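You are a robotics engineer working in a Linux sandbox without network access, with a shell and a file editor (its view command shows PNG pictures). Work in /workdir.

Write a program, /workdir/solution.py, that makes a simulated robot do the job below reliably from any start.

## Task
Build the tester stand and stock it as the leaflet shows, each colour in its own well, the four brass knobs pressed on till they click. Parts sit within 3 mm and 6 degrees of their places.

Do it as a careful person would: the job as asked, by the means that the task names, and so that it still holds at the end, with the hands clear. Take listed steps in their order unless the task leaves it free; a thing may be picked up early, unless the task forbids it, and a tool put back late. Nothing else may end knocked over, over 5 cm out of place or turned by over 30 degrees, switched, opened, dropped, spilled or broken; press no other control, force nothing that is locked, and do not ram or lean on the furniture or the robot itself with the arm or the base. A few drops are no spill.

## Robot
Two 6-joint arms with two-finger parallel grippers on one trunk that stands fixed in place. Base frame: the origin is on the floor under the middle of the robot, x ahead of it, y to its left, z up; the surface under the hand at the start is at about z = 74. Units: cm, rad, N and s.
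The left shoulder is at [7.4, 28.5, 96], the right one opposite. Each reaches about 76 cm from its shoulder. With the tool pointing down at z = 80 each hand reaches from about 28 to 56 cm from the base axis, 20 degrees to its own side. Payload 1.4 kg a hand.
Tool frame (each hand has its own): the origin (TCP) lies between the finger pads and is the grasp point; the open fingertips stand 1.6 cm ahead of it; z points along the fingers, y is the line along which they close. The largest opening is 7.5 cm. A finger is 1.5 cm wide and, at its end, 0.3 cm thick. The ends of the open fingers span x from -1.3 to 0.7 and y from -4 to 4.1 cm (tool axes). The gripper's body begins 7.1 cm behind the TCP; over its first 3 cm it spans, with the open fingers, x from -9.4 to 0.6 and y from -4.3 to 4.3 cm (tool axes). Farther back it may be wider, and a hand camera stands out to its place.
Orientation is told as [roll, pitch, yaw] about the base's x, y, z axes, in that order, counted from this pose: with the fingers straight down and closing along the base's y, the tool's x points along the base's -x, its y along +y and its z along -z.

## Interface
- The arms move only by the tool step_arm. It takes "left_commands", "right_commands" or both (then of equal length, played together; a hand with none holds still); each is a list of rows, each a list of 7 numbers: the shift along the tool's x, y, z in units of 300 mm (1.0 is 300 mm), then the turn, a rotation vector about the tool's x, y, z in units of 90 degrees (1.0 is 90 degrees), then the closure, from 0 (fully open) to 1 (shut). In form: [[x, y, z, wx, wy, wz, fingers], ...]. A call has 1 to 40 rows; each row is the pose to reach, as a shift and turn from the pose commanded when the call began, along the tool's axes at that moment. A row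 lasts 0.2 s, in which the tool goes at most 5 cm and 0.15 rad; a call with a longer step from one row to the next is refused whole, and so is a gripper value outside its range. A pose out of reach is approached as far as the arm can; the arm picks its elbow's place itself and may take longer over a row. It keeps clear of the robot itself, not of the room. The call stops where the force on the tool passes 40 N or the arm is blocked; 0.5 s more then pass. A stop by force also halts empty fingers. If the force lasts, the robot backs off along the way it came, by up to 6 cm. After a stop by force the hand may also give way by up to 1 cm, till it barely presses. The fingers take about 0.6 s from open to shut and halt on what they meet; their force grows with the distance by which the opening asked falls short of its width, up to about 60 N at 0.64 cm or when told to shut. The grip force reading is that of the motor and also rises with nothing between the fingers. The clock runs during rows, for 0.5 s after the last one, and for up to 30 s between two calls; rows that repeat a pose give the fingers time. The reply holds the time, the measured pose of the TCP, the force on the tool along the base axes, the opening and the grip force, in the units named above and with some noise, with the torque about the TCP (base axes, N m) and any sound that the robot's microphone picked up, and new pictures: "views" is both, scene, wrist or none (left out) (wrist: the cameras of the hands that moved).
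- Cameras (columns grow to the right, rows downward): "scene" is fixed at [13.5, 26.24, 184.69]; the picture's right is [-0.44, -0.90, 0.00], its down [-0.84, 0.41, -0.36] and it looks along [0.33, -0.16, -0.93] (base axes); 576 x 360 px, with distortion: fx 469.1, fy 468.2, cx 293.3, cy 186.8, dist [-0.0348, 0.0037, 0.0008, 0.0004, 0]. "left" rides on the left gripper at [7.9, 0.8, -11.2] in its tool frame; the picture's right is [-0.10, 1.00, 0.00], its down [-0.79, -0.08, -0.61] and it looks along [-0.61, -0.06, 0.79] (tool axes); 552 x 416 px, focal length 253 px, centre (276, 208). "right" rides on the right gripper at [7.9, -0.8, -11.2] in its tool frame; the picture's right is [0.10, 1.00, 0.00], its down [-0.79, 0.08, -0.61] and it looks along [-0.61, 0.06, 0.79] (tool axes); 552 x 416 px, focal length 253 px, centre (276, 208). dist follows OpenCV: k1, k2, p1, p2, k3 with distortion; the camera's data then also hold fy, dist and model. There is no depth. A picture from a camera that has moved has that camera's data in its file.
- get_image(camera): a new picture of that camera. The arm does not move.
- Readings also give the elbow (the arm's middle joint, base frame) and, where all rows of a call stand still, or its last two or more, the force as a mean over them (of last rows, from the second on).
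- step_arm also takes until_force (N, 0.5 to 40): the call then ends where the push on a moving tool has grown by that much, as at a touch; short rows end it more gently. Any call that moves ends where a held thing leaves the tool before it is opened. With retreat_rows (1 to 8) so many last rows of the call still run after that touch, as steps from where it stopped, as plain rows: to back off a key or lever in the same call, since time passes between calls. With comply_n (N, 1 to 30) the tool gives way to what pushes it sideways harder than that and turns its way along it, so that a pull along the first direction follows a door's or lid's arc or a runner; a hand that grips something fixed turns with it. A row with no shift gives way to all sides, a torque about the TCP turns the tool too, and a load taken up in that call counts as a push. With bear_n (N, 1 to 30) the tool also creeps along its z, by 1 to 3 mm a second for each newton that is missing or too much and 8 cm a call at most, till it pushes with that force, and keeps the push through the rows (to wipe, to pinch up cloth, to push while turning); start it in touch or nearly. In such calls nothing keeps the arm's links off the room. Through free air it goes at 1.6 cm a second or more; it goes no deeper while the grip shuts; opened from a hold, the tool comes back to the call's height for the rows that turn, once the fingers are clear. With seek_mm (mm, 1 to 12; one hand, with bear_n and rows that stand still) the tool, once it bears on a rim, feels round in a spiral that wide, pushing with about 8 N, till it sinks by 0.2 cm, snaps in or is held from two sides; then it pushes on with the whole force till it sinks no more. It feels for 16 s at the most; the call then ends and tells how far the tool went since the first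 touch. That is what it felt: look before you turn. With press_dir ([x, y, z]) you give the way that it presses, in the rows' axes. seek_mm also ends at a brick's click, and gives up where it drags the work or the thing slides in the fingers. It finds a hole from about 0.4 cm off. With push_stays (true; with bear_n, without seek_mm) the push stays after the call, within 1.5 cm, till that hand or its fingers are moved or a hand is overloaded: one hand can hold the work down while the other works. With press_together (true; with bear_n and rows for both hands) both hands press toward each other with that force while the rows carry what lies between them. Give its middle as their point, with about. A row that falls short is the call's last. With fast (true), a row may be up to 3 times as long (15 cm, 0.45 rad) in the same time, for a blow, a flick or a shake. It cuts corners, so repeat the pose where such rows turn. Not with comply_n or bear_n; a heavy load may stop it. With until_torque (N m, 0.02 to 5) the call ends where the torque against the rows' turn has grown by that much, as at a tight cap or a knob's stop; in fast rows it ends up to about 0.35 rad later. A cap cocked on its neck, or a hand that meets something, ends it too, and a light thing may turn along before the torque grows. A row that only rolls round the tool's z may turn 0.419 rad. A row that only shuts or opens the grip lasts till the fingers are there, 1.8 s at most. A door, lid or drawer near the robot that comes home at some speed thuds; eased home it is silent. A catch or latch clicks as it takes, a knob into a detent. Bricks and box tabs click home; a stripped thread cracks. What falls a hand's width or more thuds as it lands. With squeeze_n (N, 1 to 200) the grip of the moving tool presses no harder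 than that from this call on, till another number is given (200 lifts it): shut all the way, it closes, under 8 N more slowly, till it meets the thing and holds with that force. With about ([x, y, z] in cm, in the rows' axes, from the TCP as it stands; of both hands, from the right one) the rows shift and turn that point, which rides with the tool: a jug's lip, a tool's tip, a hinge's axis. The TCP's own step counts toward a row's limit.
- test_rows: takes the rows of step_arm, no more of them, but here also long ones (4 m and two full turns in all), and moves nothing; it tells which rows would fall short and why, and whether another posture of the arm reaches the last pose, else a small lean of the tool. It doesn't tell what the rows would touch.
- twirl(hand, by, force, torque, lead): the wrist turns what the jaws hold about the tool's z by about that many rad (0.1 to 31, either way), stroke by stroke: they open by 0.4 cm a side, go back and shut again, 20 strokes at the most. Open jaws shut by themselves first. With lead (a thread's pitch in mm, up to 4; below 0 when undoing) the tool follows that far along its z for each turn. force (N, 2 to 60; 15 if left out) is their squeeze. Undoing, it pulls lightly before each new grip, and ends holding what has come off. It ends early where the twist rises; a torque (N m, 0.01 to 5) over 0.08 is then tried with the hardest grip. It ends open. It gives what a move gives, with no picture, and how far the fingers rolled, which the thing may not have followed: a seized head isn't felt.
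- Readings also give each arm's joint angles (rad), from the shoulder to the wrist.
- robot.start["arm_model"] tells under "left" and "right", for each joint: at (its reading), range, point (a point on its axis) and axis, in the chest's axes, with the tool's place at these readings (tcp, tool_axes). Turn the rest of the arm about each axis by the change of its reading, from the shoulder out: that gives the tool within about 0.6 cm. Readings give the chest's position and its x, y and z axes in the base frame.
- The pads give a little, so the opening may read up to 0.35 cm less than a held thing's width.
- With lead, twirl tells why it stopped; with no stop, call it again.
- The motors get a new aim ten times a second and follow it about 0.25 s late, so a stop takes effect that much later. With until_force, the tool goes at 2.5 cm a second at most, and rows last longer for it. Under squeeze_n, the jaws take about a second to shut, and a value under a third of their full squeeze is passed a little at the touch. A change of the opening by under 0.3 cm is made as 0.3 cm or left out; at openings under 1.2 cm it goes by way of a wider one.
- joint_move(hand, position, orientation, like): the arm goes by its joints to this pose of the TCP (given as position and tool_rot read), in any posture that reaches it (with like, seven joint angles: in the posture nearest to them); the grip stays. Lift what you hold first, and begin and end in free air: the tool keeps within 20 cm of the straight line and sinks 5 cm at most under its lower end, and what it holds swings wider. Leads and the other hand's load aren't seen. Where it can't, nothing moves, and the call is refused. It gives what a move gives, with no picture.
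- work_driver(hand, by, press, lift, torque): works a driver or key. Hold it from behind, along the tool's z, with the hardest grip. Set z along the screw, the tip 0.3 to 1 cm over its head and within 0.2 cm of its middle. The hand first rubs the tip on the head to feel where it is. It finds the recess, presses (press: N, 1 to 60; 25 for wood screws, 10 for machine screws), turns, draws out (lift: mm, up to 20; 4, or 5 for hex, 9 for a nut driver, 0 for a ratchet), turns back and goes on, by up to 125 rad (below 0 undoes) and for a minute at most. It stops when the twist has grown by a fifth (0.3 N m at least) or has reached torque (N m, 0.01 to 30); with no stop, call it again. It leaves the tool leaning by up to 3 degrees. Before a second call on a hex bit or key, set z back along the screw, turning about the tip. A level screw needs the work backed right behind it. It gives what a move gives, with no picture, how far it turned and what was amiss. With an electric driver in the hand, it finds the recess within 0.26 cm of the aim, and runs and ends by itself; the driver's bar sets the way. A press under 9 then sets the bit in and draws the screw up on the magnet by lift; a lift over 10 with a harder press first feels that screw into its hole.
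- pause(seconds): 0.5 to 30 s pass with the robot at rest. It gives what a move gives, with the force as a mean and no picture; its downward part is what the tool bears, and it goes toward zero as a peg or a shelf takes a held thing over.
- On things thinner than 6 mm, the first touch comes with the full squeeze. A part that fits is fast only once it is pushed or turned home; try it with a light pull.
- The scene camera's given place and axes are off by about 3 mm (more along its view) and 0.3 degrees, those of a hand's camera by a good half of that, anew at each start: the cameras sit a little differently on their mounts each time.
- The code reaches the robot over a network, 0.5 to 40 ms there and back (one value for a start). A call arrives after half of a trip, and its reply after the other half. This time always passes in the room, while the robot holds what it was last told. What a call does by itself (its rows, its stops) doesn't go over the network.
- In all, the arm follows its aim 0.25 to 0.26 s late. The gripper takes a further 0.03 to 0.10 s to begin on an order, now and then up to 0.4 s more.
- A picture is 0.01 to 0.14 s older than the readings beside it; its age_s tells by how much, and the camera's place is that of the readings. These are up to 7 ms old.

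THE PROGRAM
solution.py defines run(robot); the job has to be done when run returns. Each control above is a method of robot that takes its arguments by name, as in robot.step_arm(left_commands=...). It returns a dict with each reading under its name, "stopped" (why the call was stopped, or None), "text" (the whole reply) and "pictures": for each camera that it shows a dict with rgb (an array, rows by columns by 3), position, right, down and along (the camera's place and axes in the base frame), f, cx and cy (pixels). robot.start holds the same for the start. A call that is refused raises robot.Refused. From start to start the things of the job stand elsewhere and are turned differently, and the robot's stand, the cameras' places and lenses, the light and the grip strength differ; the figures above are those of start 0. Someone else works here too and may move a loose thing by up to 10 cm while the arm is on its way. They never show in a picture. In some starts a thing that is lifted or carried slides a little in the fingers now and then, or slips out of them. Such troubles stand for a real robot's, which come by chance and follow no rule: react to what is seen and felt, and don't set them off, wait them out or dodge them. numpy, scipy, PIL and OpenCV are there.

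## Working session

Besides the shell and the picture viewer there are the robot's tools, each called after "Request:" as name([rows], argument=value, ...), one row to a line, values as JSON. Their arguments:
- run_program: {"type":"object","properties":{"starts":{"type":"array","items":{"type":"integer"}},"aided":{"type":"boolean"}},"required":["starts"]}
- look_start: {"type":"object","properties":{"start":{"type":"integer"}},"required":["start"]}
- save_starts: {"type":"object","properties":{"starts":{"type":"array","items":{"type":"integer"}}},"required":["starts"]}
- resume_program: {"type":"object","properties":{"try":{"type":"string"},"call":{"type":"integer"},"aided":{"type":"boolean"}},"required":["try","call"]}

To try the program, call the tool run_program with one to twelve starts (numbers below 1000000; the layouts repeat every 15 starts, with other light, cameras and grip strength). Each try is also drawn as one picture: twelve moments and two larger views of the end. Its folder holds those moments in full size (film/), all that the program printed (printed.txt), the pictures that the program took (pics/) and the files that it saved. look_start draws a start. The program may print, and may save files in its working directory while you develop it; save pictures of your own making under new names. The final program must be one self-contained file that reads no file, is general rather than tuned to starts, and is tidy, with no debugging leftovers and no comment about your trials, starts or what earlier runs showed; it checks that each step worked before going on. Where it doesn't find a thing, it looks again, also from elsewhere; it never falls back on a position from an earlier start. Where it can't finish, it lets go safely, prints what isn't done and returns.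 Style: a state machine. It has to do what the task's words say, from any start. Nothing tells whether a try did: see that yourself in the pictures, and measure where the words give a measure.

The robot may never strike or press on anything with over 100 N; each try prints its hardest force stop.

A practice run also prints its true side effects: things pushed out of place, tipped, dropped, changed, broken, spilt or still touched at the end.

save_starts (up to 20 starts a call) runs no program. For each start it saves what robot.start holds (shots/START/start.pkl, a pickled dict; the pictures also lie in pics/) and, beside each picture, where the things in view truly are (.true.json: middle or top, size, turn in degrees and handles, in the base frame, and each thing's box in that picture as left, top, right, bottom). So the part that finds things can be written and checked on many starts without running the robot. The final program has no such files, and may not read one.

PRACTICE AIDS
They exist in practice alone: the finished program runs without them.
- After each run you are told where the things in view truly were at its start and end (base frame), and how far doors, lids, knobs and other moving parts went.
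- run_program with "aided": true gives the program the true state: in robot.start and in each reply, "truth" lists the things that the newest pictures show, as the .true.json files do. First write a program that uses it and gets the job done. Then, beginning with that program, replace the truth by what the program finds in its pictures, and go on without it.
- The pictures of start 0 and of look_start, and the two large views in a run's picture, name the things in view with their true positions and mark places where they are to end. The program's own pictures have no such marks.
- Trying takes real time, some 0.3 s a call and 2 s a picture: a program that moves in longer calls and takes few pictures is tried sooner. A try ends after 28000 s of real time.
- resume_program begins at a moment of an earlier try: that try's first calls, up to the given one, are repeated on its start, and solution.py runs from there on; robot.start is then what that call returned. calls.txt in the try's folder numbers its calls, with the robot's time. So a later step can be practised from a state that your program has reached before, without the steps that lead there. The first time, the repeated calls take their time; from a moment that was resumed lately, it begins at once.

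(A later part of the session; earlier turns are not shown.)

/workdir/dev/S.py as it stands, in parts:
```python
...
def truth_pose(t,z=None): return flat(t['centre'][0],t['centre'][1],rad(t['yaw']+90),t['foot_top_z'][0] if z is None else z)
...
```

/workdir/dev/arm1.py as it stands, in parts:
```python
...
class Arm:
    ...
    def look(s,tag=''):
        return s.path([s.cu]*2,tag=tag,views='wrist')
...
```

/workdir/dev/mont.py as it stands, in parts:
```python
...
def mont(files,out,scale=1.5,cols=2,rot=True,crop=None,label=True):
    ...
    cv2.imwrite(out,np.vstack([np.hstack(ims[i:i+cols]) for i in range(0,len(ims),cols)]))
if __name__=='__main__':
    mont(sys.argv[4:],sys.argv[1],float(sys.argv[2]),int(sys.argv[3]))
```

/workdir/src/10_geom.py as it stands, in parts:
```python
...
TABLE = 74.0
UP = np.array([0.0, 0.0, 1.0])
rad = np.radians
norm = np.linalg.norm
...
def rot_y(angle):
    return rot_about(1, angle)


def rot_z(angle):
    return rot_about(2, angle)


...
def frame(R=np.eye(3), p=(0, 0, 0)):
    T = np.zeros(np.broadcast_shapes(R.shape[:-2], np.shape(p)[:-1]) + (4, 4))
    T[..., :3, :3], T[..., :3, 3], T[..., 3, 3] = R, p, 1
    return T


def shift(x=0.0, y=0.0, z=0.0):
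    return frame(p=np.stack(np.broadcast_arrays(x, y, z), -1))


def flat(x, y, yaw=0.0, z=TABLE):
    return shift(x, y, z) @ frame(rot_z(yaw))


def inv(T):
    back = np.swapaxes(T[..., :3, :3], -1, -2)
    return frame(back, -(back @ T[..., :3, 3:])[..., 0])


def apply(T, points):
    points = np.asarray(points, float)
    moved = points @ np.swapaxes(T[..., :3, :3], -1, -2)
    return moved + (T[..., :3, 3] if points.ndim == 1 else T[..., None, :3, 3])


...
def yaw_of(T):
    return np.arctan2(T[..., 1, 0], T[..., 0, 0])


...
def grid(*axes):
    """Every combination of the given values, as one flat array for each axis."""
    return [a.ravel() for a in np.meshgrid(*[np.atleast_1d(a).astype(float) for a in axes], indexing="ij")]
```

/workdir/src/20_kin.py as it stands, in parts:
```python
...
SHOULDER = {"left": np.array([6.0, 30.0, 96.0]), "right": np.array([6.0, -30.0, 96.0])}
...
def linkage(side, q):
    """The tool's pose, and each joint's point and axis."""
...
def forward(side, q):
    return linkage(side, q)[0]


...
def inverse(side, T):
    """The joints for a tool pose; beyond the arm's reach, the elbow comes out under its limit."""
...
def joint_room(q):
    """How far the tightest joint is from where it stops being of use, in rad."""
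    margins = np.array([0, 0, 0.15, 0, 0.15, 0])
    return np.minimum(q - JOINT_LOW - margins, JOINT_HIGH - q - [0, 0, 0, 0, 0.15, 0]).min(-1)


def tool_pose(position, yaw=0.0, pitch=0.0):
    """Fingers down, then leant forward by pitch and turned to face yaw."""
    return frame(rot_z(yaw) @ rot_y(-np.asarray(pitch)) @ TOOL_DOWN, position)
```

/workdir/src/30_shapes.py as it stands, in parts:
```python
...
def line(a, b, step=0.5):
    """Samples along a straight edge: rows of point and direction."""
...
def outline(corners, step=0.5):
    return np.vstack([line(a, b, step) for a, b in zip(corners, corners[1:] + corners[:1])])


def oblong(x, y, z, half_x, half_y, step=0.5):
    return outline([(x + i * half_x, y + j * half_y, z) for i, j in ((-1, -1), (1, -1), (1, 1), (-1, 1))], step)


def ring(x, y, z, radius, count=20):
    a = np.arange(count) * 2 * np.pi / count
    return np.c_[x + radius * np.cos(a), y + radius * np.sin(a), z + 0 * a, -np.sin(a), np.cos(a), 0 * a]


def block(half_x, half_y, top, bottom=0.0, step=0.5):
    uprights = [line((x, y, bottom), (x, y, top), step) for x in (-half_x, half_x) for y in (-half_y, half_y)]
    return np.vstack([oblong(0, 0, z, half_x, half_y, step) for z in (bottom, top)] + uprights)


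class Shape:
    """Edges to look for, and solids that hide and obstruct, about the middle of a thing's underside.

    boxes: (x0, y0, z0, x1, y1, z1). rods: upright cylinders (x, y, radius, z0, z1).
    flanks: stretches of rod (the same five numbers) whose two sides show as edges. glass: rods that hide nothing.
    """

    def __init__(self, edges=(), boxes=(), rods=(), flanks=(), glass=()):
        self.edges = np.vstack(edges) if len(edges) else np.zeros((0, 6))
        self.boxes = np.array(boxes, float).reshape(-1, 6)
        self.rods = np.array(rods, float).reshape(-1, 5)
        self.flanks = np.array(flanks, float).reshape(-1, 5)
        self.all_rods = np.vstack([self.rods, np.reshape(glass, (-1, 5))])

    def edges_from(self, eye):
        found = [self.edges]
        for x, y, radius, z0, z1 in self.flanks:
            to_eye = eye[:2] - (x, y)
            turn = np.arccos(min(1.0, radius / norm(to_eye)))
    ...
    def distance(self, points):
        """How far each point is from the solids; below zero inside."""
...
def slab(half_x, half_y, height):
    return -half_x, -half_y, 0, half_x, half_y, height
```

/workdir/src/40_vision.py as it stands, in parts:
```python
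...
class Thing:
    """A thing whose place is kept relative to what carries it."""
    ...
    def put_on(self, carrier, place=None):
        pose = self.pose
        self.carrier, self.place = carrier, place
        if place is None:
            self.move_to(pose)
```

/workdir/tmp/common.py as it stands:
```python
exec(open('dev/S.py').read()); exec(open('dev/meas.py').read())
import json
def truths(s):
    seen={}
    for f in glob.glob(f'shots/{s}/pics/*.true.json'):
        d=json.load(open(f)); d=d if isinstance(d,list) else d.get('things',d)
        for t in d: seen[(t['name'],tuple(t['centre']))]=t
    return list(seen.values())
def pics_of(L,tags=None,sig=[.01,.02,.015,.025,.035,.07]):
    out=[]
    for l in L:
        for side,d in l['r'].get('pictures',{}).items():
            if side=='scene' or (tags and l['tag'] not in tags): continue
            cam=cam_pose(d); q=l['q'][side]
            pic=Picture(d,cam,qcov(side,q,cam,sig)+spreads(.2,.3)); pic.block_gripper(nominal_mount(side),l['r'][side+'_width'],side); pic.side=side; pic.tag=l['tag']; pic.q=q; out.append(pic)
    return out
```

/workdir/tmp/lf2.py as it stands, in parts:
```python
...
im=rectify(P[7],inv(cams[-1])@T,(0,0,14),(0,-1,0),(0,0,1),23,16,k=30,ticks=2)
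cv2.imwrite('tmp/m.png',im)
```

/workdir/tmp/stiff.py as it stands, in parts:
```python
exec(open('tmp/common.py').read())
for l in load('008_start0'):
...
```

```bash
cd /workdir
python3 - <<'E'
import re
s=open('/workdir/src/30_shapes.py').read()
s=s.replace('''    flanks: stretches of rod (the same five numbers) whose two sides show as edges. glass: rods that hide nothing.
    """

    def __init__(self, edges=(), boxes=(), rods=(), flanks=(), glass=()):
''','''    flanks: stretches of rod (the same five numbers) whose two sides show as edges. glass: rods that hide nothing.
    spots: points that show the thing's own colour.
    """

    def __init__(self, edges=(), boxes=(), rods=(), flanks=(), glass=(), spots=()):
''')
s=s.replace('''        self.all_rods = np.vstack([self.rods, np.reshape(glass, (-1, 5))])
''','''        self.all_rods = np.vstack([self.rods, np.reshape(glass, (-1, 5))])
        self.spots = np.array(spots, float).reshape(-1, 3)
        around = [(x - r, y - r, z0, x + r, y + r, z1) for x, y, r, z0, z1 in self.all_rods]
        corners = np.vstack([self.boxes, np.reshape(around, (-1, 6))]).reshape(-1, 3)
        self.low, self.high = corners.min(0), corners.max(0)
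''')
open('/workdir/src/30_shapes.py','w').write(s)
E
cat > src/32_parts.py <<'E'


def wells(x, ys, z, radius, count=20):
    return [ring(x, y, z - 0.04, radius, count) for y in ys]


def spots(xs, ys, zs):
    return np.column_stack(grid(xs, ys, zs))


def stepped_panel():
    profile = [(-5.5, 0), (5.5, 0), (5.5, HIGH_STEP), (-0.1, HIGH_STEP), (-0.1, LOW_STEP), (-5.5, LOW_STEP)]
    edges = [outline([(x, y, z) for x, z in profile]) for y in (-0.6, 0.6)]
    edges += [line((x, -0.6, z), (x, 0.6, z), 0.3) for x, z in profile]
    edges += [ring(x, 0, z, 0.29, 10) for x, z in PINS]
    return Shape(edges, [slab(5.5, 0.6, LOW_STEP), (-0.1, -0.6, 0, 5.5, 0.6, HIGH_STEP)],
                 [(x, 0, 0.3, z, z + PIN) for x, z in PINS], [(x, 0, 0.29, z + 0.1, z + PIN - 0.3) for x, z in PINS],
                 spots=[(-4, 0, 3), (-1, 0, 3), (1, 0, 7.5), (4, 0, 7.5)])


def printed_leaflet():
    rules = [line((0, -20.1, z), (0, 20.1, z), 1.5) for z in (9.45, 18.25, 27.0)]
    sheet = outline([(0, -21.05, 0), (0, 21.05, 0), (0, 21.05, 30.1), (0, -21.05, 30.1)], 1.0)
    plan = outline([(0, -7.4, 1.15), (0, -17.85, 1.15), (0, -17.85, 8.0), (0, -7.4, 8.0)], 0.3)
    return Shape([sheet, plan] + rules, [(0, -21.05, 0, 0.3, 21.05, 30.1)], spots=spots(0, (-8.2, -11.4, -13.8, -16.2), (1.6, 3.2)))


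BASE_TOP, SHELF_TOP, RACK_TOP, TRAY_TOP = 2.4, 1.4, 2.0, 1.8
SLOT_X, SIDE_YS, WELL_YS = 3.0, (12.5, -12.5), (7.0, 0.0, -7.0)
FRONT_ROW_X, JAR_Y, HOLDER_YS = -6.6, 9.0, (2.0, -2.0, -6.0, -10.0)
LOW_STEP, HIGH_STEP, PIN = 4.6, 9.0, 2.2
PINS = ((-2.85, LOW_STEP), (2.25, HIGH_STEP))
UPPER_HOLE_X, UPPER_WELL_X, BOARD_SLOT_X = -0.5, -0.72, 1.9
POCKET_YS, TRAY_YS = (-11.55, -6.05), (6.75, 2.25, -2.25, -6.75)
PANEL_DEPTH, BOARD_DEPTH, WELL_DEPTH, JAR_DEPTH, PEG = 1.5, 1.0, 0.7, 0.8, 1.2
PLAN_DOTS = [(0, y, z) for z in (6.35, 4.6) for y in (-10.15, -12.6, -15.08)]

BASE = Shape([block(9.8, 15.0, BASE_TOP, 0.3)] + wells(FRONT_ROW_X, [JAR_Y], BASE_TOP, 2.19, 24)
             + [oblong(SLOT_X, y, BASE_TOP - 0.03, 5.57, 0.67) for y in SIDE_YS]
             + wells(FRONT_ROW_X, HOLDER_YS, BASE_TOP, 0.31, 8), [slab(9.8, 15.0, BASE_TOP)],
             spots=spots((-8.8, -3.5, 3, 8.8), (-14, -7, 0, 7, 14), BASE_TOP))
PANEL = stepped_panel()
SHELF_SPOTS = spots((-1.6, 0.8), (-13.5, -10, -3.5, 3.5, 10, 13.5), SHELF_TOP)
PLAIN_SHELF = Shape([block(2.5, 14.5, SHELF_TOP)] + wells(0, SIDE_YS, SHELF_TOP, 0.35, 10) + wells(0, WELL_YS, SHELF_TOP, 1.63),
                    [slab(2.5, 14.5, SHELF_TOP)], spots=SHELF_SPOTS)
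SLOTTED_SHELF = Shape([block(2.8, 14.5, SHELF_TOP), oblong(BOARD_SLOT_X, 0, SHELF_TOP - 0.03, 0.25, 8.08)]
                      + wells(UPPER_HOLE_X, SIDE_YS, SHELF_TOP, 0.35, 10) + wells(UPPER_WELL_X, WELL_YS, SHELF_TOP, 1.63),
                      [slab(2.8, 14.5, SHELF_TOP)], spots=SHELF_SPOTS)
BOARD = Shape([block(0.2, 8.0, 12.5)], [slab(0.2, 8.0, 12.5)], spots=spots(-0.2, (-7, -2.5, 2.5, 7), (2.6, 5, 7, 11.8)))
RACK = Shape([block(6.3, 13.25, RACK_TOP)] + [oblong(0, y, RACK_TOP - 0.03, 5.6, 0.7) for y in POCKET_YS],
             [slab(6.3, 13.25, RACK_TOP)], spots=spots(-5, (-2, 3, 8, 12), RACK_TOP))
TRAY = Shape([block(4.2, 9.0, TRAY_TOP)], [slab(4.2, 9.0, TRAY_TOP)], spots=spots((-3.4, 0.5), (-8.3, -4.5, 0, 4.5, 8.3), TRAY_TOP))
KNOB = Shape([ring(0, 0, 0, 0.675, 16), ring(0, 0, 1.74, 0.59, 16)], rods=[(0, 0, 0.68, 0, 1.75)],
             flanks=[(0, 0, 0.675, 0.1, 1.0), (0, 0, 0.66, 1.3, 1.6)], spots=spots(0, 0, (0.5, 1.2)))
HOLDER = Shape([ring(0, 0, PEG, 0.59, 16), ring(0, 0, 3.4, 0.59, 16)] + [line((0, y, 3.8), (0, y, 8.4), 0.3) for y in (-0.36, 0.36)],
               [(-0.07, -0.35, 3.4, 0.07, 0.35, 8.4)], [(0, 0, 0.6, PEG, 3.4), (0, 0, 0.28, 0, PEG)],
               [(0, 0, 0.59, PEG + 0.1, 3.3), (0, 0, 0.27, 0.3, PEG - 0.1)], spots=spots(0, 0, (1.8, 2.8)))
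TESTER = Shape([ring(0, 0, 8.2, 0.845, 16), ring(0, 0, 6.33, 0.845, 16), ring(0, 0, 3.81, 1.535, 24), ring(0, 0, 1.98, 1.535, 24),
                ring(0, 0, 0.98, 1.28)], rods=[(0, 0, 0.85, 5.5, 8.2), (0, 0, 1.3, 1.0, 5.3), (0, 0, 1.54, 1.98, 3.81)],
               flanks=[(0, 0, 0.845, 6.5, 8.0), (0, 0, 1.28, 4.0, 4.9), (0, 0, 1.535, 2.1, 3.7), (0, 0, 1.28, 1.1, 1.7)],
               glass=[(0, 0, 1.54, 0, 5.9)], spots=spots(0, (-0.4, 0.4), (5.2, 6.5, 7.2, 8.0)))
JAR = Shape([ring(0, 0, z, r, 24) for z, r in ((4.95, 2.04), (3.7, 2.07), (2.9, 2.1), (1.66, 2.1), (0.1, 2.05))],
            rods=[(0, 0, 2.08, 0, 5.0)], flanks=[(0, 0, 2.06, 0.4, 1.6), (0, 0, 2.07, 4.0, 4.7)],
            spots=[(-2, -0.5, 0.9), (-2, 0.5, 0.9), (-1.5, -1.3, 0.9), (-1.5, 1.3, 0.9)])
LEAFLET = printed_leaflet()
EASEL = Shape(boxes=[(0.5, -21, 0, 15.0, 21, 0.5)])
E
cat > src/50_plan.py <<'E'


# ---------------------------------------------------------------- room for the hand

PINCH = np.array([0.0, 0.0, 0.7])


def finger_spheres():
    """Along the three ridges of a finger whose inner face is y = 0: rows of centre and radius."""
    z = np.array([1.35, 1.0, 0.6, 0.2, -0.3, -0.9, -1.6, -2.3, -3.0, -3.8, -4.6, -5.4, -6.2])
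    radius = np.interp(-z, (-1.35, 1.6, 6.2), (0.15, 0.25, 0.4))
    thick = np.interp(-z, (-1.35, 1.6, 5.2), (0.3, 0.7, 2.4))
    far = np.interp(-z, (-1.5, 1.6, 3.8, 6.2), (-0.7, -3.1, -5.0, -9.2))
    ridges = [(0.65 - radius, thick - radius), (far + radius, radius), ((0.65 + far) / 2, 0.75 * thick - radius)]
    return np.vstack([np.c_[x, y, z, radius] for x, y in ridges])


FINGER_SPHERES = finger_spheres()
BODY_SPHERES = np.vstack([np.c_[spots(np.linspace(-8.5, -0.3, 4), np.linspace(-3.5, 3.5, 4), -8.1), np.ones(16)],
                          [(-4.4, 0, -12, 4.4), (-4.4, 0, -16.6, 4.2), (8.9, 0, -12.3, 2.6), (5.2, 0, -13, 1.5), (2, 0, -13, 1.5)]])


def hand_spheres(width):
    finger = FINGER_SPHERES + (0, width / 2, 0, 0)
    return np.vstack([finger, finger * (1, -1, 1, 1), BODY_SPHERES])


def link_spheres(side, q):
    """Centres along the forearm and the wrist's link."""
    points = linkage(side, q)[1]
    share = np.array([0.0, 0.25, 0.5, 0.75, 1.0])[:, None]
    return points[..., 2:3, :] * (1 - share) + points[..., 3:4, :] * share


def clearance(centres, radii, things, cap=3.0):
    """For each row of spheres, the least gap to the table and the things, up to cap."""
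    gaps = np.minimum(centres[..., 2] - TABLE - radii, cap)
    low, high = (centres - radii[:, None]).min((0, 1)) - cap, (centres + radii[:, None]).max((0, 1)) + cap
    for thing in things:
        shape, pose = thing.shape, thing.pose
        middle, size = apply(pose, (shape.low + shape.high) / 2), norm(shape.high - shape.low) / 2
        if (middle + size < low).any() or (middle - size > high).any():
            continue
        own = apply(inv(pose), centres)
        near = np.maximum(shape.low - own, own - shape.high).max(-1) - radii < gaps
        if near.any():
            gaps[near] = np.minimum(gaps[near], shape.distance(own[near]) - np.broadcast_to(radii, near.shape)[near])
    return gaps.min(1)


def way_out(T):
    """The direction in which an open hand leaves a grasp: between straight up and back along the fingers."""
    way = UP - T[..., :3, 2]
    return way / norm(way, axis=-1, keepdims=True)


def backed(T, distance):
    return frame(p=distance * way_out(T)) @ T


class Grip:
    """The ways to hold one kind of thing: pinch points and tool angles in the thing's axes."""

    def __init__(self, size, opening, squeeze, points, yaws, pitches, balance=None, round_thing=False):
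        self.size, self.opening, self.squeeze = size, opening, squeeze
        self.spins = frame(rot_z(rad(np.arange(-180, 180, 7.5) if round_thing else np.zeros(1))))
        index, yaw, pitch = grid(range(len(points)), yaws, pitches)
        at = np.array(points, float)[index.astype(int)]
        self.poses = tool_pose(at, rad(yaw), rad(pitch)) @ frame(p=-PINCH)
        lever = 0 if balance is None else norm(at[:, :2] - balance, axis=1)
        self.costs = ((pitch - 15) / 40) ** 2 + (lever / 3.5) ** 2


def awkwardness(arm, poses, lift, width, things):
    """A cost for working at each tool pose: rising by lift from it and backing away with the fingers open."""
    stages = [shift(z=0.5) @ poses, shift(z=lift) @ poses, backed(poses, 2.0), backed(poses, 4.5)]
    joints = [arm.joints_for(T) for T in stages]
    room = np.min([joint_room(q) for q in joints], 0)
    costs = np.full(len(poses), np.inf)
    usable = room > 0.03
    if usable.any():
        gaps = [arm.clearance(q[usable], things, width, load=False, cap=1.2) for q in joints]
        gap = np.min(gaps, 0)
        tight = 3 * np.maximum(1 - room[usable] / 0.3, 0) ** 2 + 6 * np.maximum(1 - gap / 0.8, 0) ** 2
        bent = 0.5 * joints[0][usable, 4] ** 2 + 0.1 * joints[0][usable, 5] ** 2
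        costs[usable] = np.where(gap > 0.05, tight + bent, np.inf)
    return costs


def best_grasp(arm, grip, sites, things):
    """The grasp that suits all sites (the thing's pose, how far it is lifted there), its cost and the spin at each."""
    total, spins = grip.costs.copy(), []
    for pose, lift in sites:
        live = np.isfinite(total)
        poses = (pose @ grip.spins)[None] @ grip.poses[live, None]
        costs = np.full((len(total), len(grip.spins)), np.inf)
        costs[live] = awkwardness(arm, poses.reshape(-1, 4, 4), lift, grip.opening, things).reshape(-1, len(grip.spins))
        total += costs.min(1)
        spins.append(costs.argmin(1))
    best = total.argmin()
    return grip.poses[best], total[best], [grip.spins[spin[best]] for spin in spins]


PANEL_GRIP = Grip(1.2, 2.6, 45, [(x, 0, z) for x in (1.2, 2.2, 3.4) for z in (6.5, 7.6)] + [(x, 0, 3.2) for x in (-4, -2.5, -1)],
                  0, range(5, 75, 5), balance=(0.9, 0))
SHELF_PITCHES = list(range(-35, 50, 5))
PLAIN_GRIP = Grip(5.0, 6.8, 50, spots(0, (-2, 0, 2, 4), 1.15), (-90, 90), SHELF_PITCHES, balance=(0, 0))
SLOTTED_GRIP = Grip(5.6, 7.4, 50, spots(0, (-2, 0, 2, 4), 1.15), (-90, 90), SHELF_PITCHES, balance=(0, 0))
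BOARD_GRIP = Grip(0.4, 2.6, 60, spots(0, (0, 2, 3.5, 5, 6.3), (10.5, 9)), -90, range(10, 90, 5), balance=(0, 0))
KNOB_GRIP = Grip(1.36, 3.0, 45, [(0, 0, 1.15)], 0, range(10, 60, 5), round_thing=True)
HOLDER_GRIP = Grip(1.2, 2.6, 25, [(0, 0, 2.5)], range(-60, 61, 10), range(10, 60, 5))
TESTER_GRIP = Grip(1.7, 3.8, 30, [(0, 0, 7.1)], 0, range(10, 65, 5), round_thing=True)
JAR_GRIP = Grip(4.15, 6.2, 30, [(0, 0, 3.4)], 0, range(10, 60, 5), round_thing=True)
E
cat > tmp/reach.py <<'E'
exec(open('tmp/common.py').read())
class A:
    def __init__(s,side): s.side=side
    def joints_for(s,T): return inverse(s.side,T)
    def clearance(s,q,things,width,load=True,cap=3.):
        h=hand_spheres(width); c=np.concatenate([apply(forward(s.side,q),h[:,:3]),link_spheres(s.side,q)],1); return clearance(c,np.r_[h[:,3],[4.5]*5],things,cap)
Lf,Rt=A('left'),A('right')
def layout(s):
    T=truths(s); g=lambda n:[t for t in T if n in t['name']]
    base=Thing('base',BASE,truth_pose(g('base')[0]))
    b=truth_pose(g('board')[0],74); rack=Thing('rack',RACK,b@shift(1.5,-4.2))
    d=dict(base=base,rack=rack,board=Thing('board',BOARD,shift(-1.5,4.2,.4),rack))
    for i,y in enumerate(POCKET_YS): d[f'panel{i}']=Thing('panel',PANEL,shift(0,y,.6),rack)
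    d['plain']=Thing('plain',PLAIN_SHELF,truth_pose(g('plain')[0])); d['slotted']=Thing('slotted',SLOTTED_SHELF,truth_pose(g('slotted')[0]))
    H=g('holder'); h=truth_pose(H[0],74); 
    if abs(yaw_of(h))>1.5: h=h@frame(rot_z(np.pi))
    ys=sorted(apply(inv(h),np.array(t['centre']))[1] for t in H); tray=d['tray']=Thing('tray',TRAY,h@shift(-2.2,ys[-1]-6.75))
    for i,y in enumerate(TRAY_YS): d[f'knob{i}']=Thing('knob',KNOB,shift(-2.2,y,TRAY_TOP),tray); d[f'holder{i}']=Thing('holder',HOLDER,shift(2.2,y,.6),tray)
    for c in 'green orange blue pink purple red'.split(): t=g(c)[0]; d[c]=Thing(c,TESTER,flat(*t['centre'][:2]))
    e=Thing('easel',EASEL,flat(max(65,base.pose[0,3]+15),-6,0)); d['leaflet']=Thing('leaflet',LEAFLET,shift(z=.55)@frame(rot_y(rad(30))),e)
    return d
def steps(d):
    base=d['base']; z=BASE_TOP-PANEL_DEPTH
    S=[('panel0',Lf,PANEL_GRIP,base,shift(SLOT_X,-12.5,z),1.4,PANEL_DEPTH),('panel1',Lf,PANEL_GRIP,base,shift(SLOT_X,12.5,z),1.4,PANEL_DEPTH),
       ('plain',Lf,PLAIN_GRIP,base,shift(SLOT_X+PINS[0][0],0,z+LOW_STEP),0,PIN),('slotted',Lf,SLOTTED_GRIP,base,shift(SLOT_X+PINS[1][0]+.5,0,z+HIGH_STEP),0,PIN)]
    S+=[(f'knob{i}',Rt,KNOB_GRIP,base,shift(SLOT_X+x,y,z+h+1.4),0,.8) for i,(x,h,y) in enumerate([(*p,y) for p in PINS[::-1] for y in SIDE_YS])]
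    S+=[('board',Lf,BOARD_GRIP,d['slotted'],shift(BOARD_SLOT_X,0,.4),1.6,1.)]
    S+=[(c,Rt,TESTER_GRIP,d['slotted'],shift(UPPER_WELL_X,y,.7),0,.7) for c,y in zip(('green','orange','blue'),WELL_YS)]
    S+=[(c,Rt,TESTER_GRIP,d['plain'],shift(0,y,.7),0,.7) for c,y in zip(('pink','purple','red'),WELL_YS)]
    S+=[(f'holder{i}',Rt,HOLDER_GRIP,base,shift(FRONT_ROW_X,y,1.2),1.2,1.2) for i,y in enumerate(HOLDER_YS)]
    return S
def desc(G): return f"{np.degrees(np.arccos(-G[2,2])):.0f}"
if __name__=='__main__':
  for s in range(15):
    d=layout(s); out=[]; t0=time.time()
    for n,arm,grip,car,place,d0,d1 in steps(d):
        t=d[n]; oth=[v for v in d.values() if v is not t]
        G,c,sp=best_grasp(arm,grip,[(t.pose,d0+1),(car.pose@place,d1+1)],oth)
        if np.isfinite(c): out.append(f'{n[:2]}{c:.0f}@{desc(G)}')
        else: out.append(n[:2]+'X'+'ab'[0]*(not np.isfinite(best_grasp(arm,grip,[(t.pose,d0+1)],oth)[1]))+'b'*(not np.isfinite(best_grasp(arm,grip,[(car.pose@place,d1+1)],oth)[1])))
        t.put_on(car,place)
    B=d['base'].pose; print(s,B[:2,3].round(),round(np.degrees(yaw_of(B))),' '.join(out),f'{time.time()-t0:.1f}s')
E
python3 tmp/reach.py
```

```text
0 [49.  1.] -6 pa1@45 pa2@50 pl1@20 sl9@35 kn1@50 kn0@15 kn1@40 kn0@20 boXab gr1@45 or0@35 bl0@30 pi0@30 pu0@25 re0@20 ho0@20 ho0@25 ho0@30 ho0@25 3.3s
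1 [ 50. -10.] 0 paXb pa1@35 pl1@40 slXb kn1@35 kn0@15 kn0@25 kn0@20 boXa gr0@35 or0@35 bl0@30 pi0@20 pu0@20 re0@20 ho0@30 ho0@25 ho0@25 ho0@25 2.4s
2 [46.  1.] 7 pa1@50 pa1@35 plX sl1@25 kn1@40 kn0@15 kn0@30 kn0@20 boXa gr1@40 or0@35 bl0@30 pi0@25 pu0@20 re0@20 ho0@30 ho0@25 ho0@25 ho0@25 2.4s
3 [51. -8.] -2 paXb pa2@50 plX slXb kn1@40 kn0@15 kn0@30 kn0@20 boXa gr1@35 or0@35 bl0@30 pi0@25 pu0@20 re0@20 ho0@25 ho0@25 ho0@25 ho0@25 2.6s
4 [49. -3.] 7 pa6@65 pa2@50 pl1@20 sl2@40 kn1@40 kn0@20 kn0@30 kn0@20 boXa gr1@40 or0@35 bl0@30 pi0@25 pu0@20 re0@20 ho0@25 ho0@25 ho0@25 ho0@25 2.2s
5 [53. -4.] 4 paX pa2@50 pl1@35 sl6@35 kn1@45 kn0@25 kn1@35 kn0@20 boXa gr1@45 or0@35 bl0@30 pi0@30 pu0@25 re0@20 ho0@30 ho0@25 ho0@30 ho0@25 2.2s
6 [45. -3.] -1 pa1@50 pa1@35 pl1@15 sl1@35 kn1@35 kn0@10 kn0@25 kn0@20 boXa gr0@35 or0@35 bl0@30 pi0@25 pu0@20 re0@20 ho0@25 ho0@25 ho0@25 ho0@25 2.6s
7 [46.  1.] -5 pa1@40 pa2@50 pl2@10 slX kn1@40 kn0@15 kn1@35 kn0@20 boXa gr1@40 or0@35 bl0@30 pi0@25 pu0@25 re0@20 ho0@20 ho0@25 ho0@25 ho0@25 2.6s
8 [47. -8.] 3 paXb pa2@50 pl1@30 sl2@45 kn0@30 kn0@15 kn0@20 kn0@20 boXa gr0@30 or0@35 bl0@30 pi0@20 pu0@20 re0@20 ho0@25 ho0@25 ho0@25 ho0@30 2.3s
9 [46. -4.] -3 pa1@55 pa2@50 pl5@15 sl1@40 kn1@35 kn0@10 kn0@25 kn0@20 boXa gr0@35 or0@35 bl0@30 pi0@25 pu0@20 re0@20 ho0@30 ho0@25 ho0@30 ho0@25 2.7s
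10 [48. -4.] -6 paXa pa2@50 pl1@25 slX kn1@40 kn0@15 kn0@30 kn0@20 boXa gr1@40 or0@35 bl0@30 pi0@25 pu0@20 re0@20 ho0@30 ho0@25 ho0@25 ho0@25 2.6s
11 [51. -8.] -4 paX pa2@50 pl5@15 slXb kn1@40 kn0@15 kn0@30 kn0@20 boXa gr1@40 or0@35 bl0@30 pi0@25 pu0@20 re0@20 ho0@30 ho0@25 ho0@25 ho0@25 2.3s
12 [45. -3.] -10 pa8@55 pa2@50 pl2@10 sl2@45 kn1@35 kn0@10 kn0@30 kn0@20 boXa gr0@35 or0@35 bl0@30 pi0@20 pu0@15 re0@20 ho0@25 ho0@25 ho0@30 ho0@25 2.9s
13 [ 48. -10.] -2 paXb pa2@50 pl3@35 slXb kn0@30 kn0@15 kn0@20 kn0@20 bo4@70 gr0@35 or0@35 bl0@30 pi0@20 pu0@20 re0@20 ho0@30 ho0@25 ho0@25 ho0@25 2.5s
14 [52.  2.] 12 pa2@65 pa2@50 pl1@25 slX kn1@50 kn0@30 kn1@35 kn0@20 boXa gr1@45 or0@40 bl0@35 pi0@35 pu0@25 re0@25 ho0@25 ho0@25 ho0@25 ho0@25 2.3s
```

```bash
cd /workdir && cat > tmp/top.py <<'E'
exec(open('tmp/reach.py').read().split("if __name__")[0])
def top(things,title='',k=3.2):
    im=np.full((int(80*k),int(115*k),3),255,np.uint8); P=lambda p:(int((58-p[1])*k),int((85-p[0])*k))
    for t in things:
        for e in apply(t.pose,t.shape.edges[:,:3]): cv2.circle(im,P(e),0,(0,0,0),-1)
    for s in SHOULDER.values(): cv2.circle(im,P(s),3,(0,0,255),-1); cv2.circle(im,P(s),int(53*k),(200,200,255),1)
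    cv2.putText(im,title,(3,12),0,.45,(0,0,200)); cv2.rectangle(im,(0,0),im.shape[1::-1],(128,128,128)); return im
if __name__=='__main__': mont([top(layout(s).values(),str(s)) for s in range(15)],'tmp/m.png',1,4,rot=False)
E
python3 tmp/top.py
```

```text
(no output)
```

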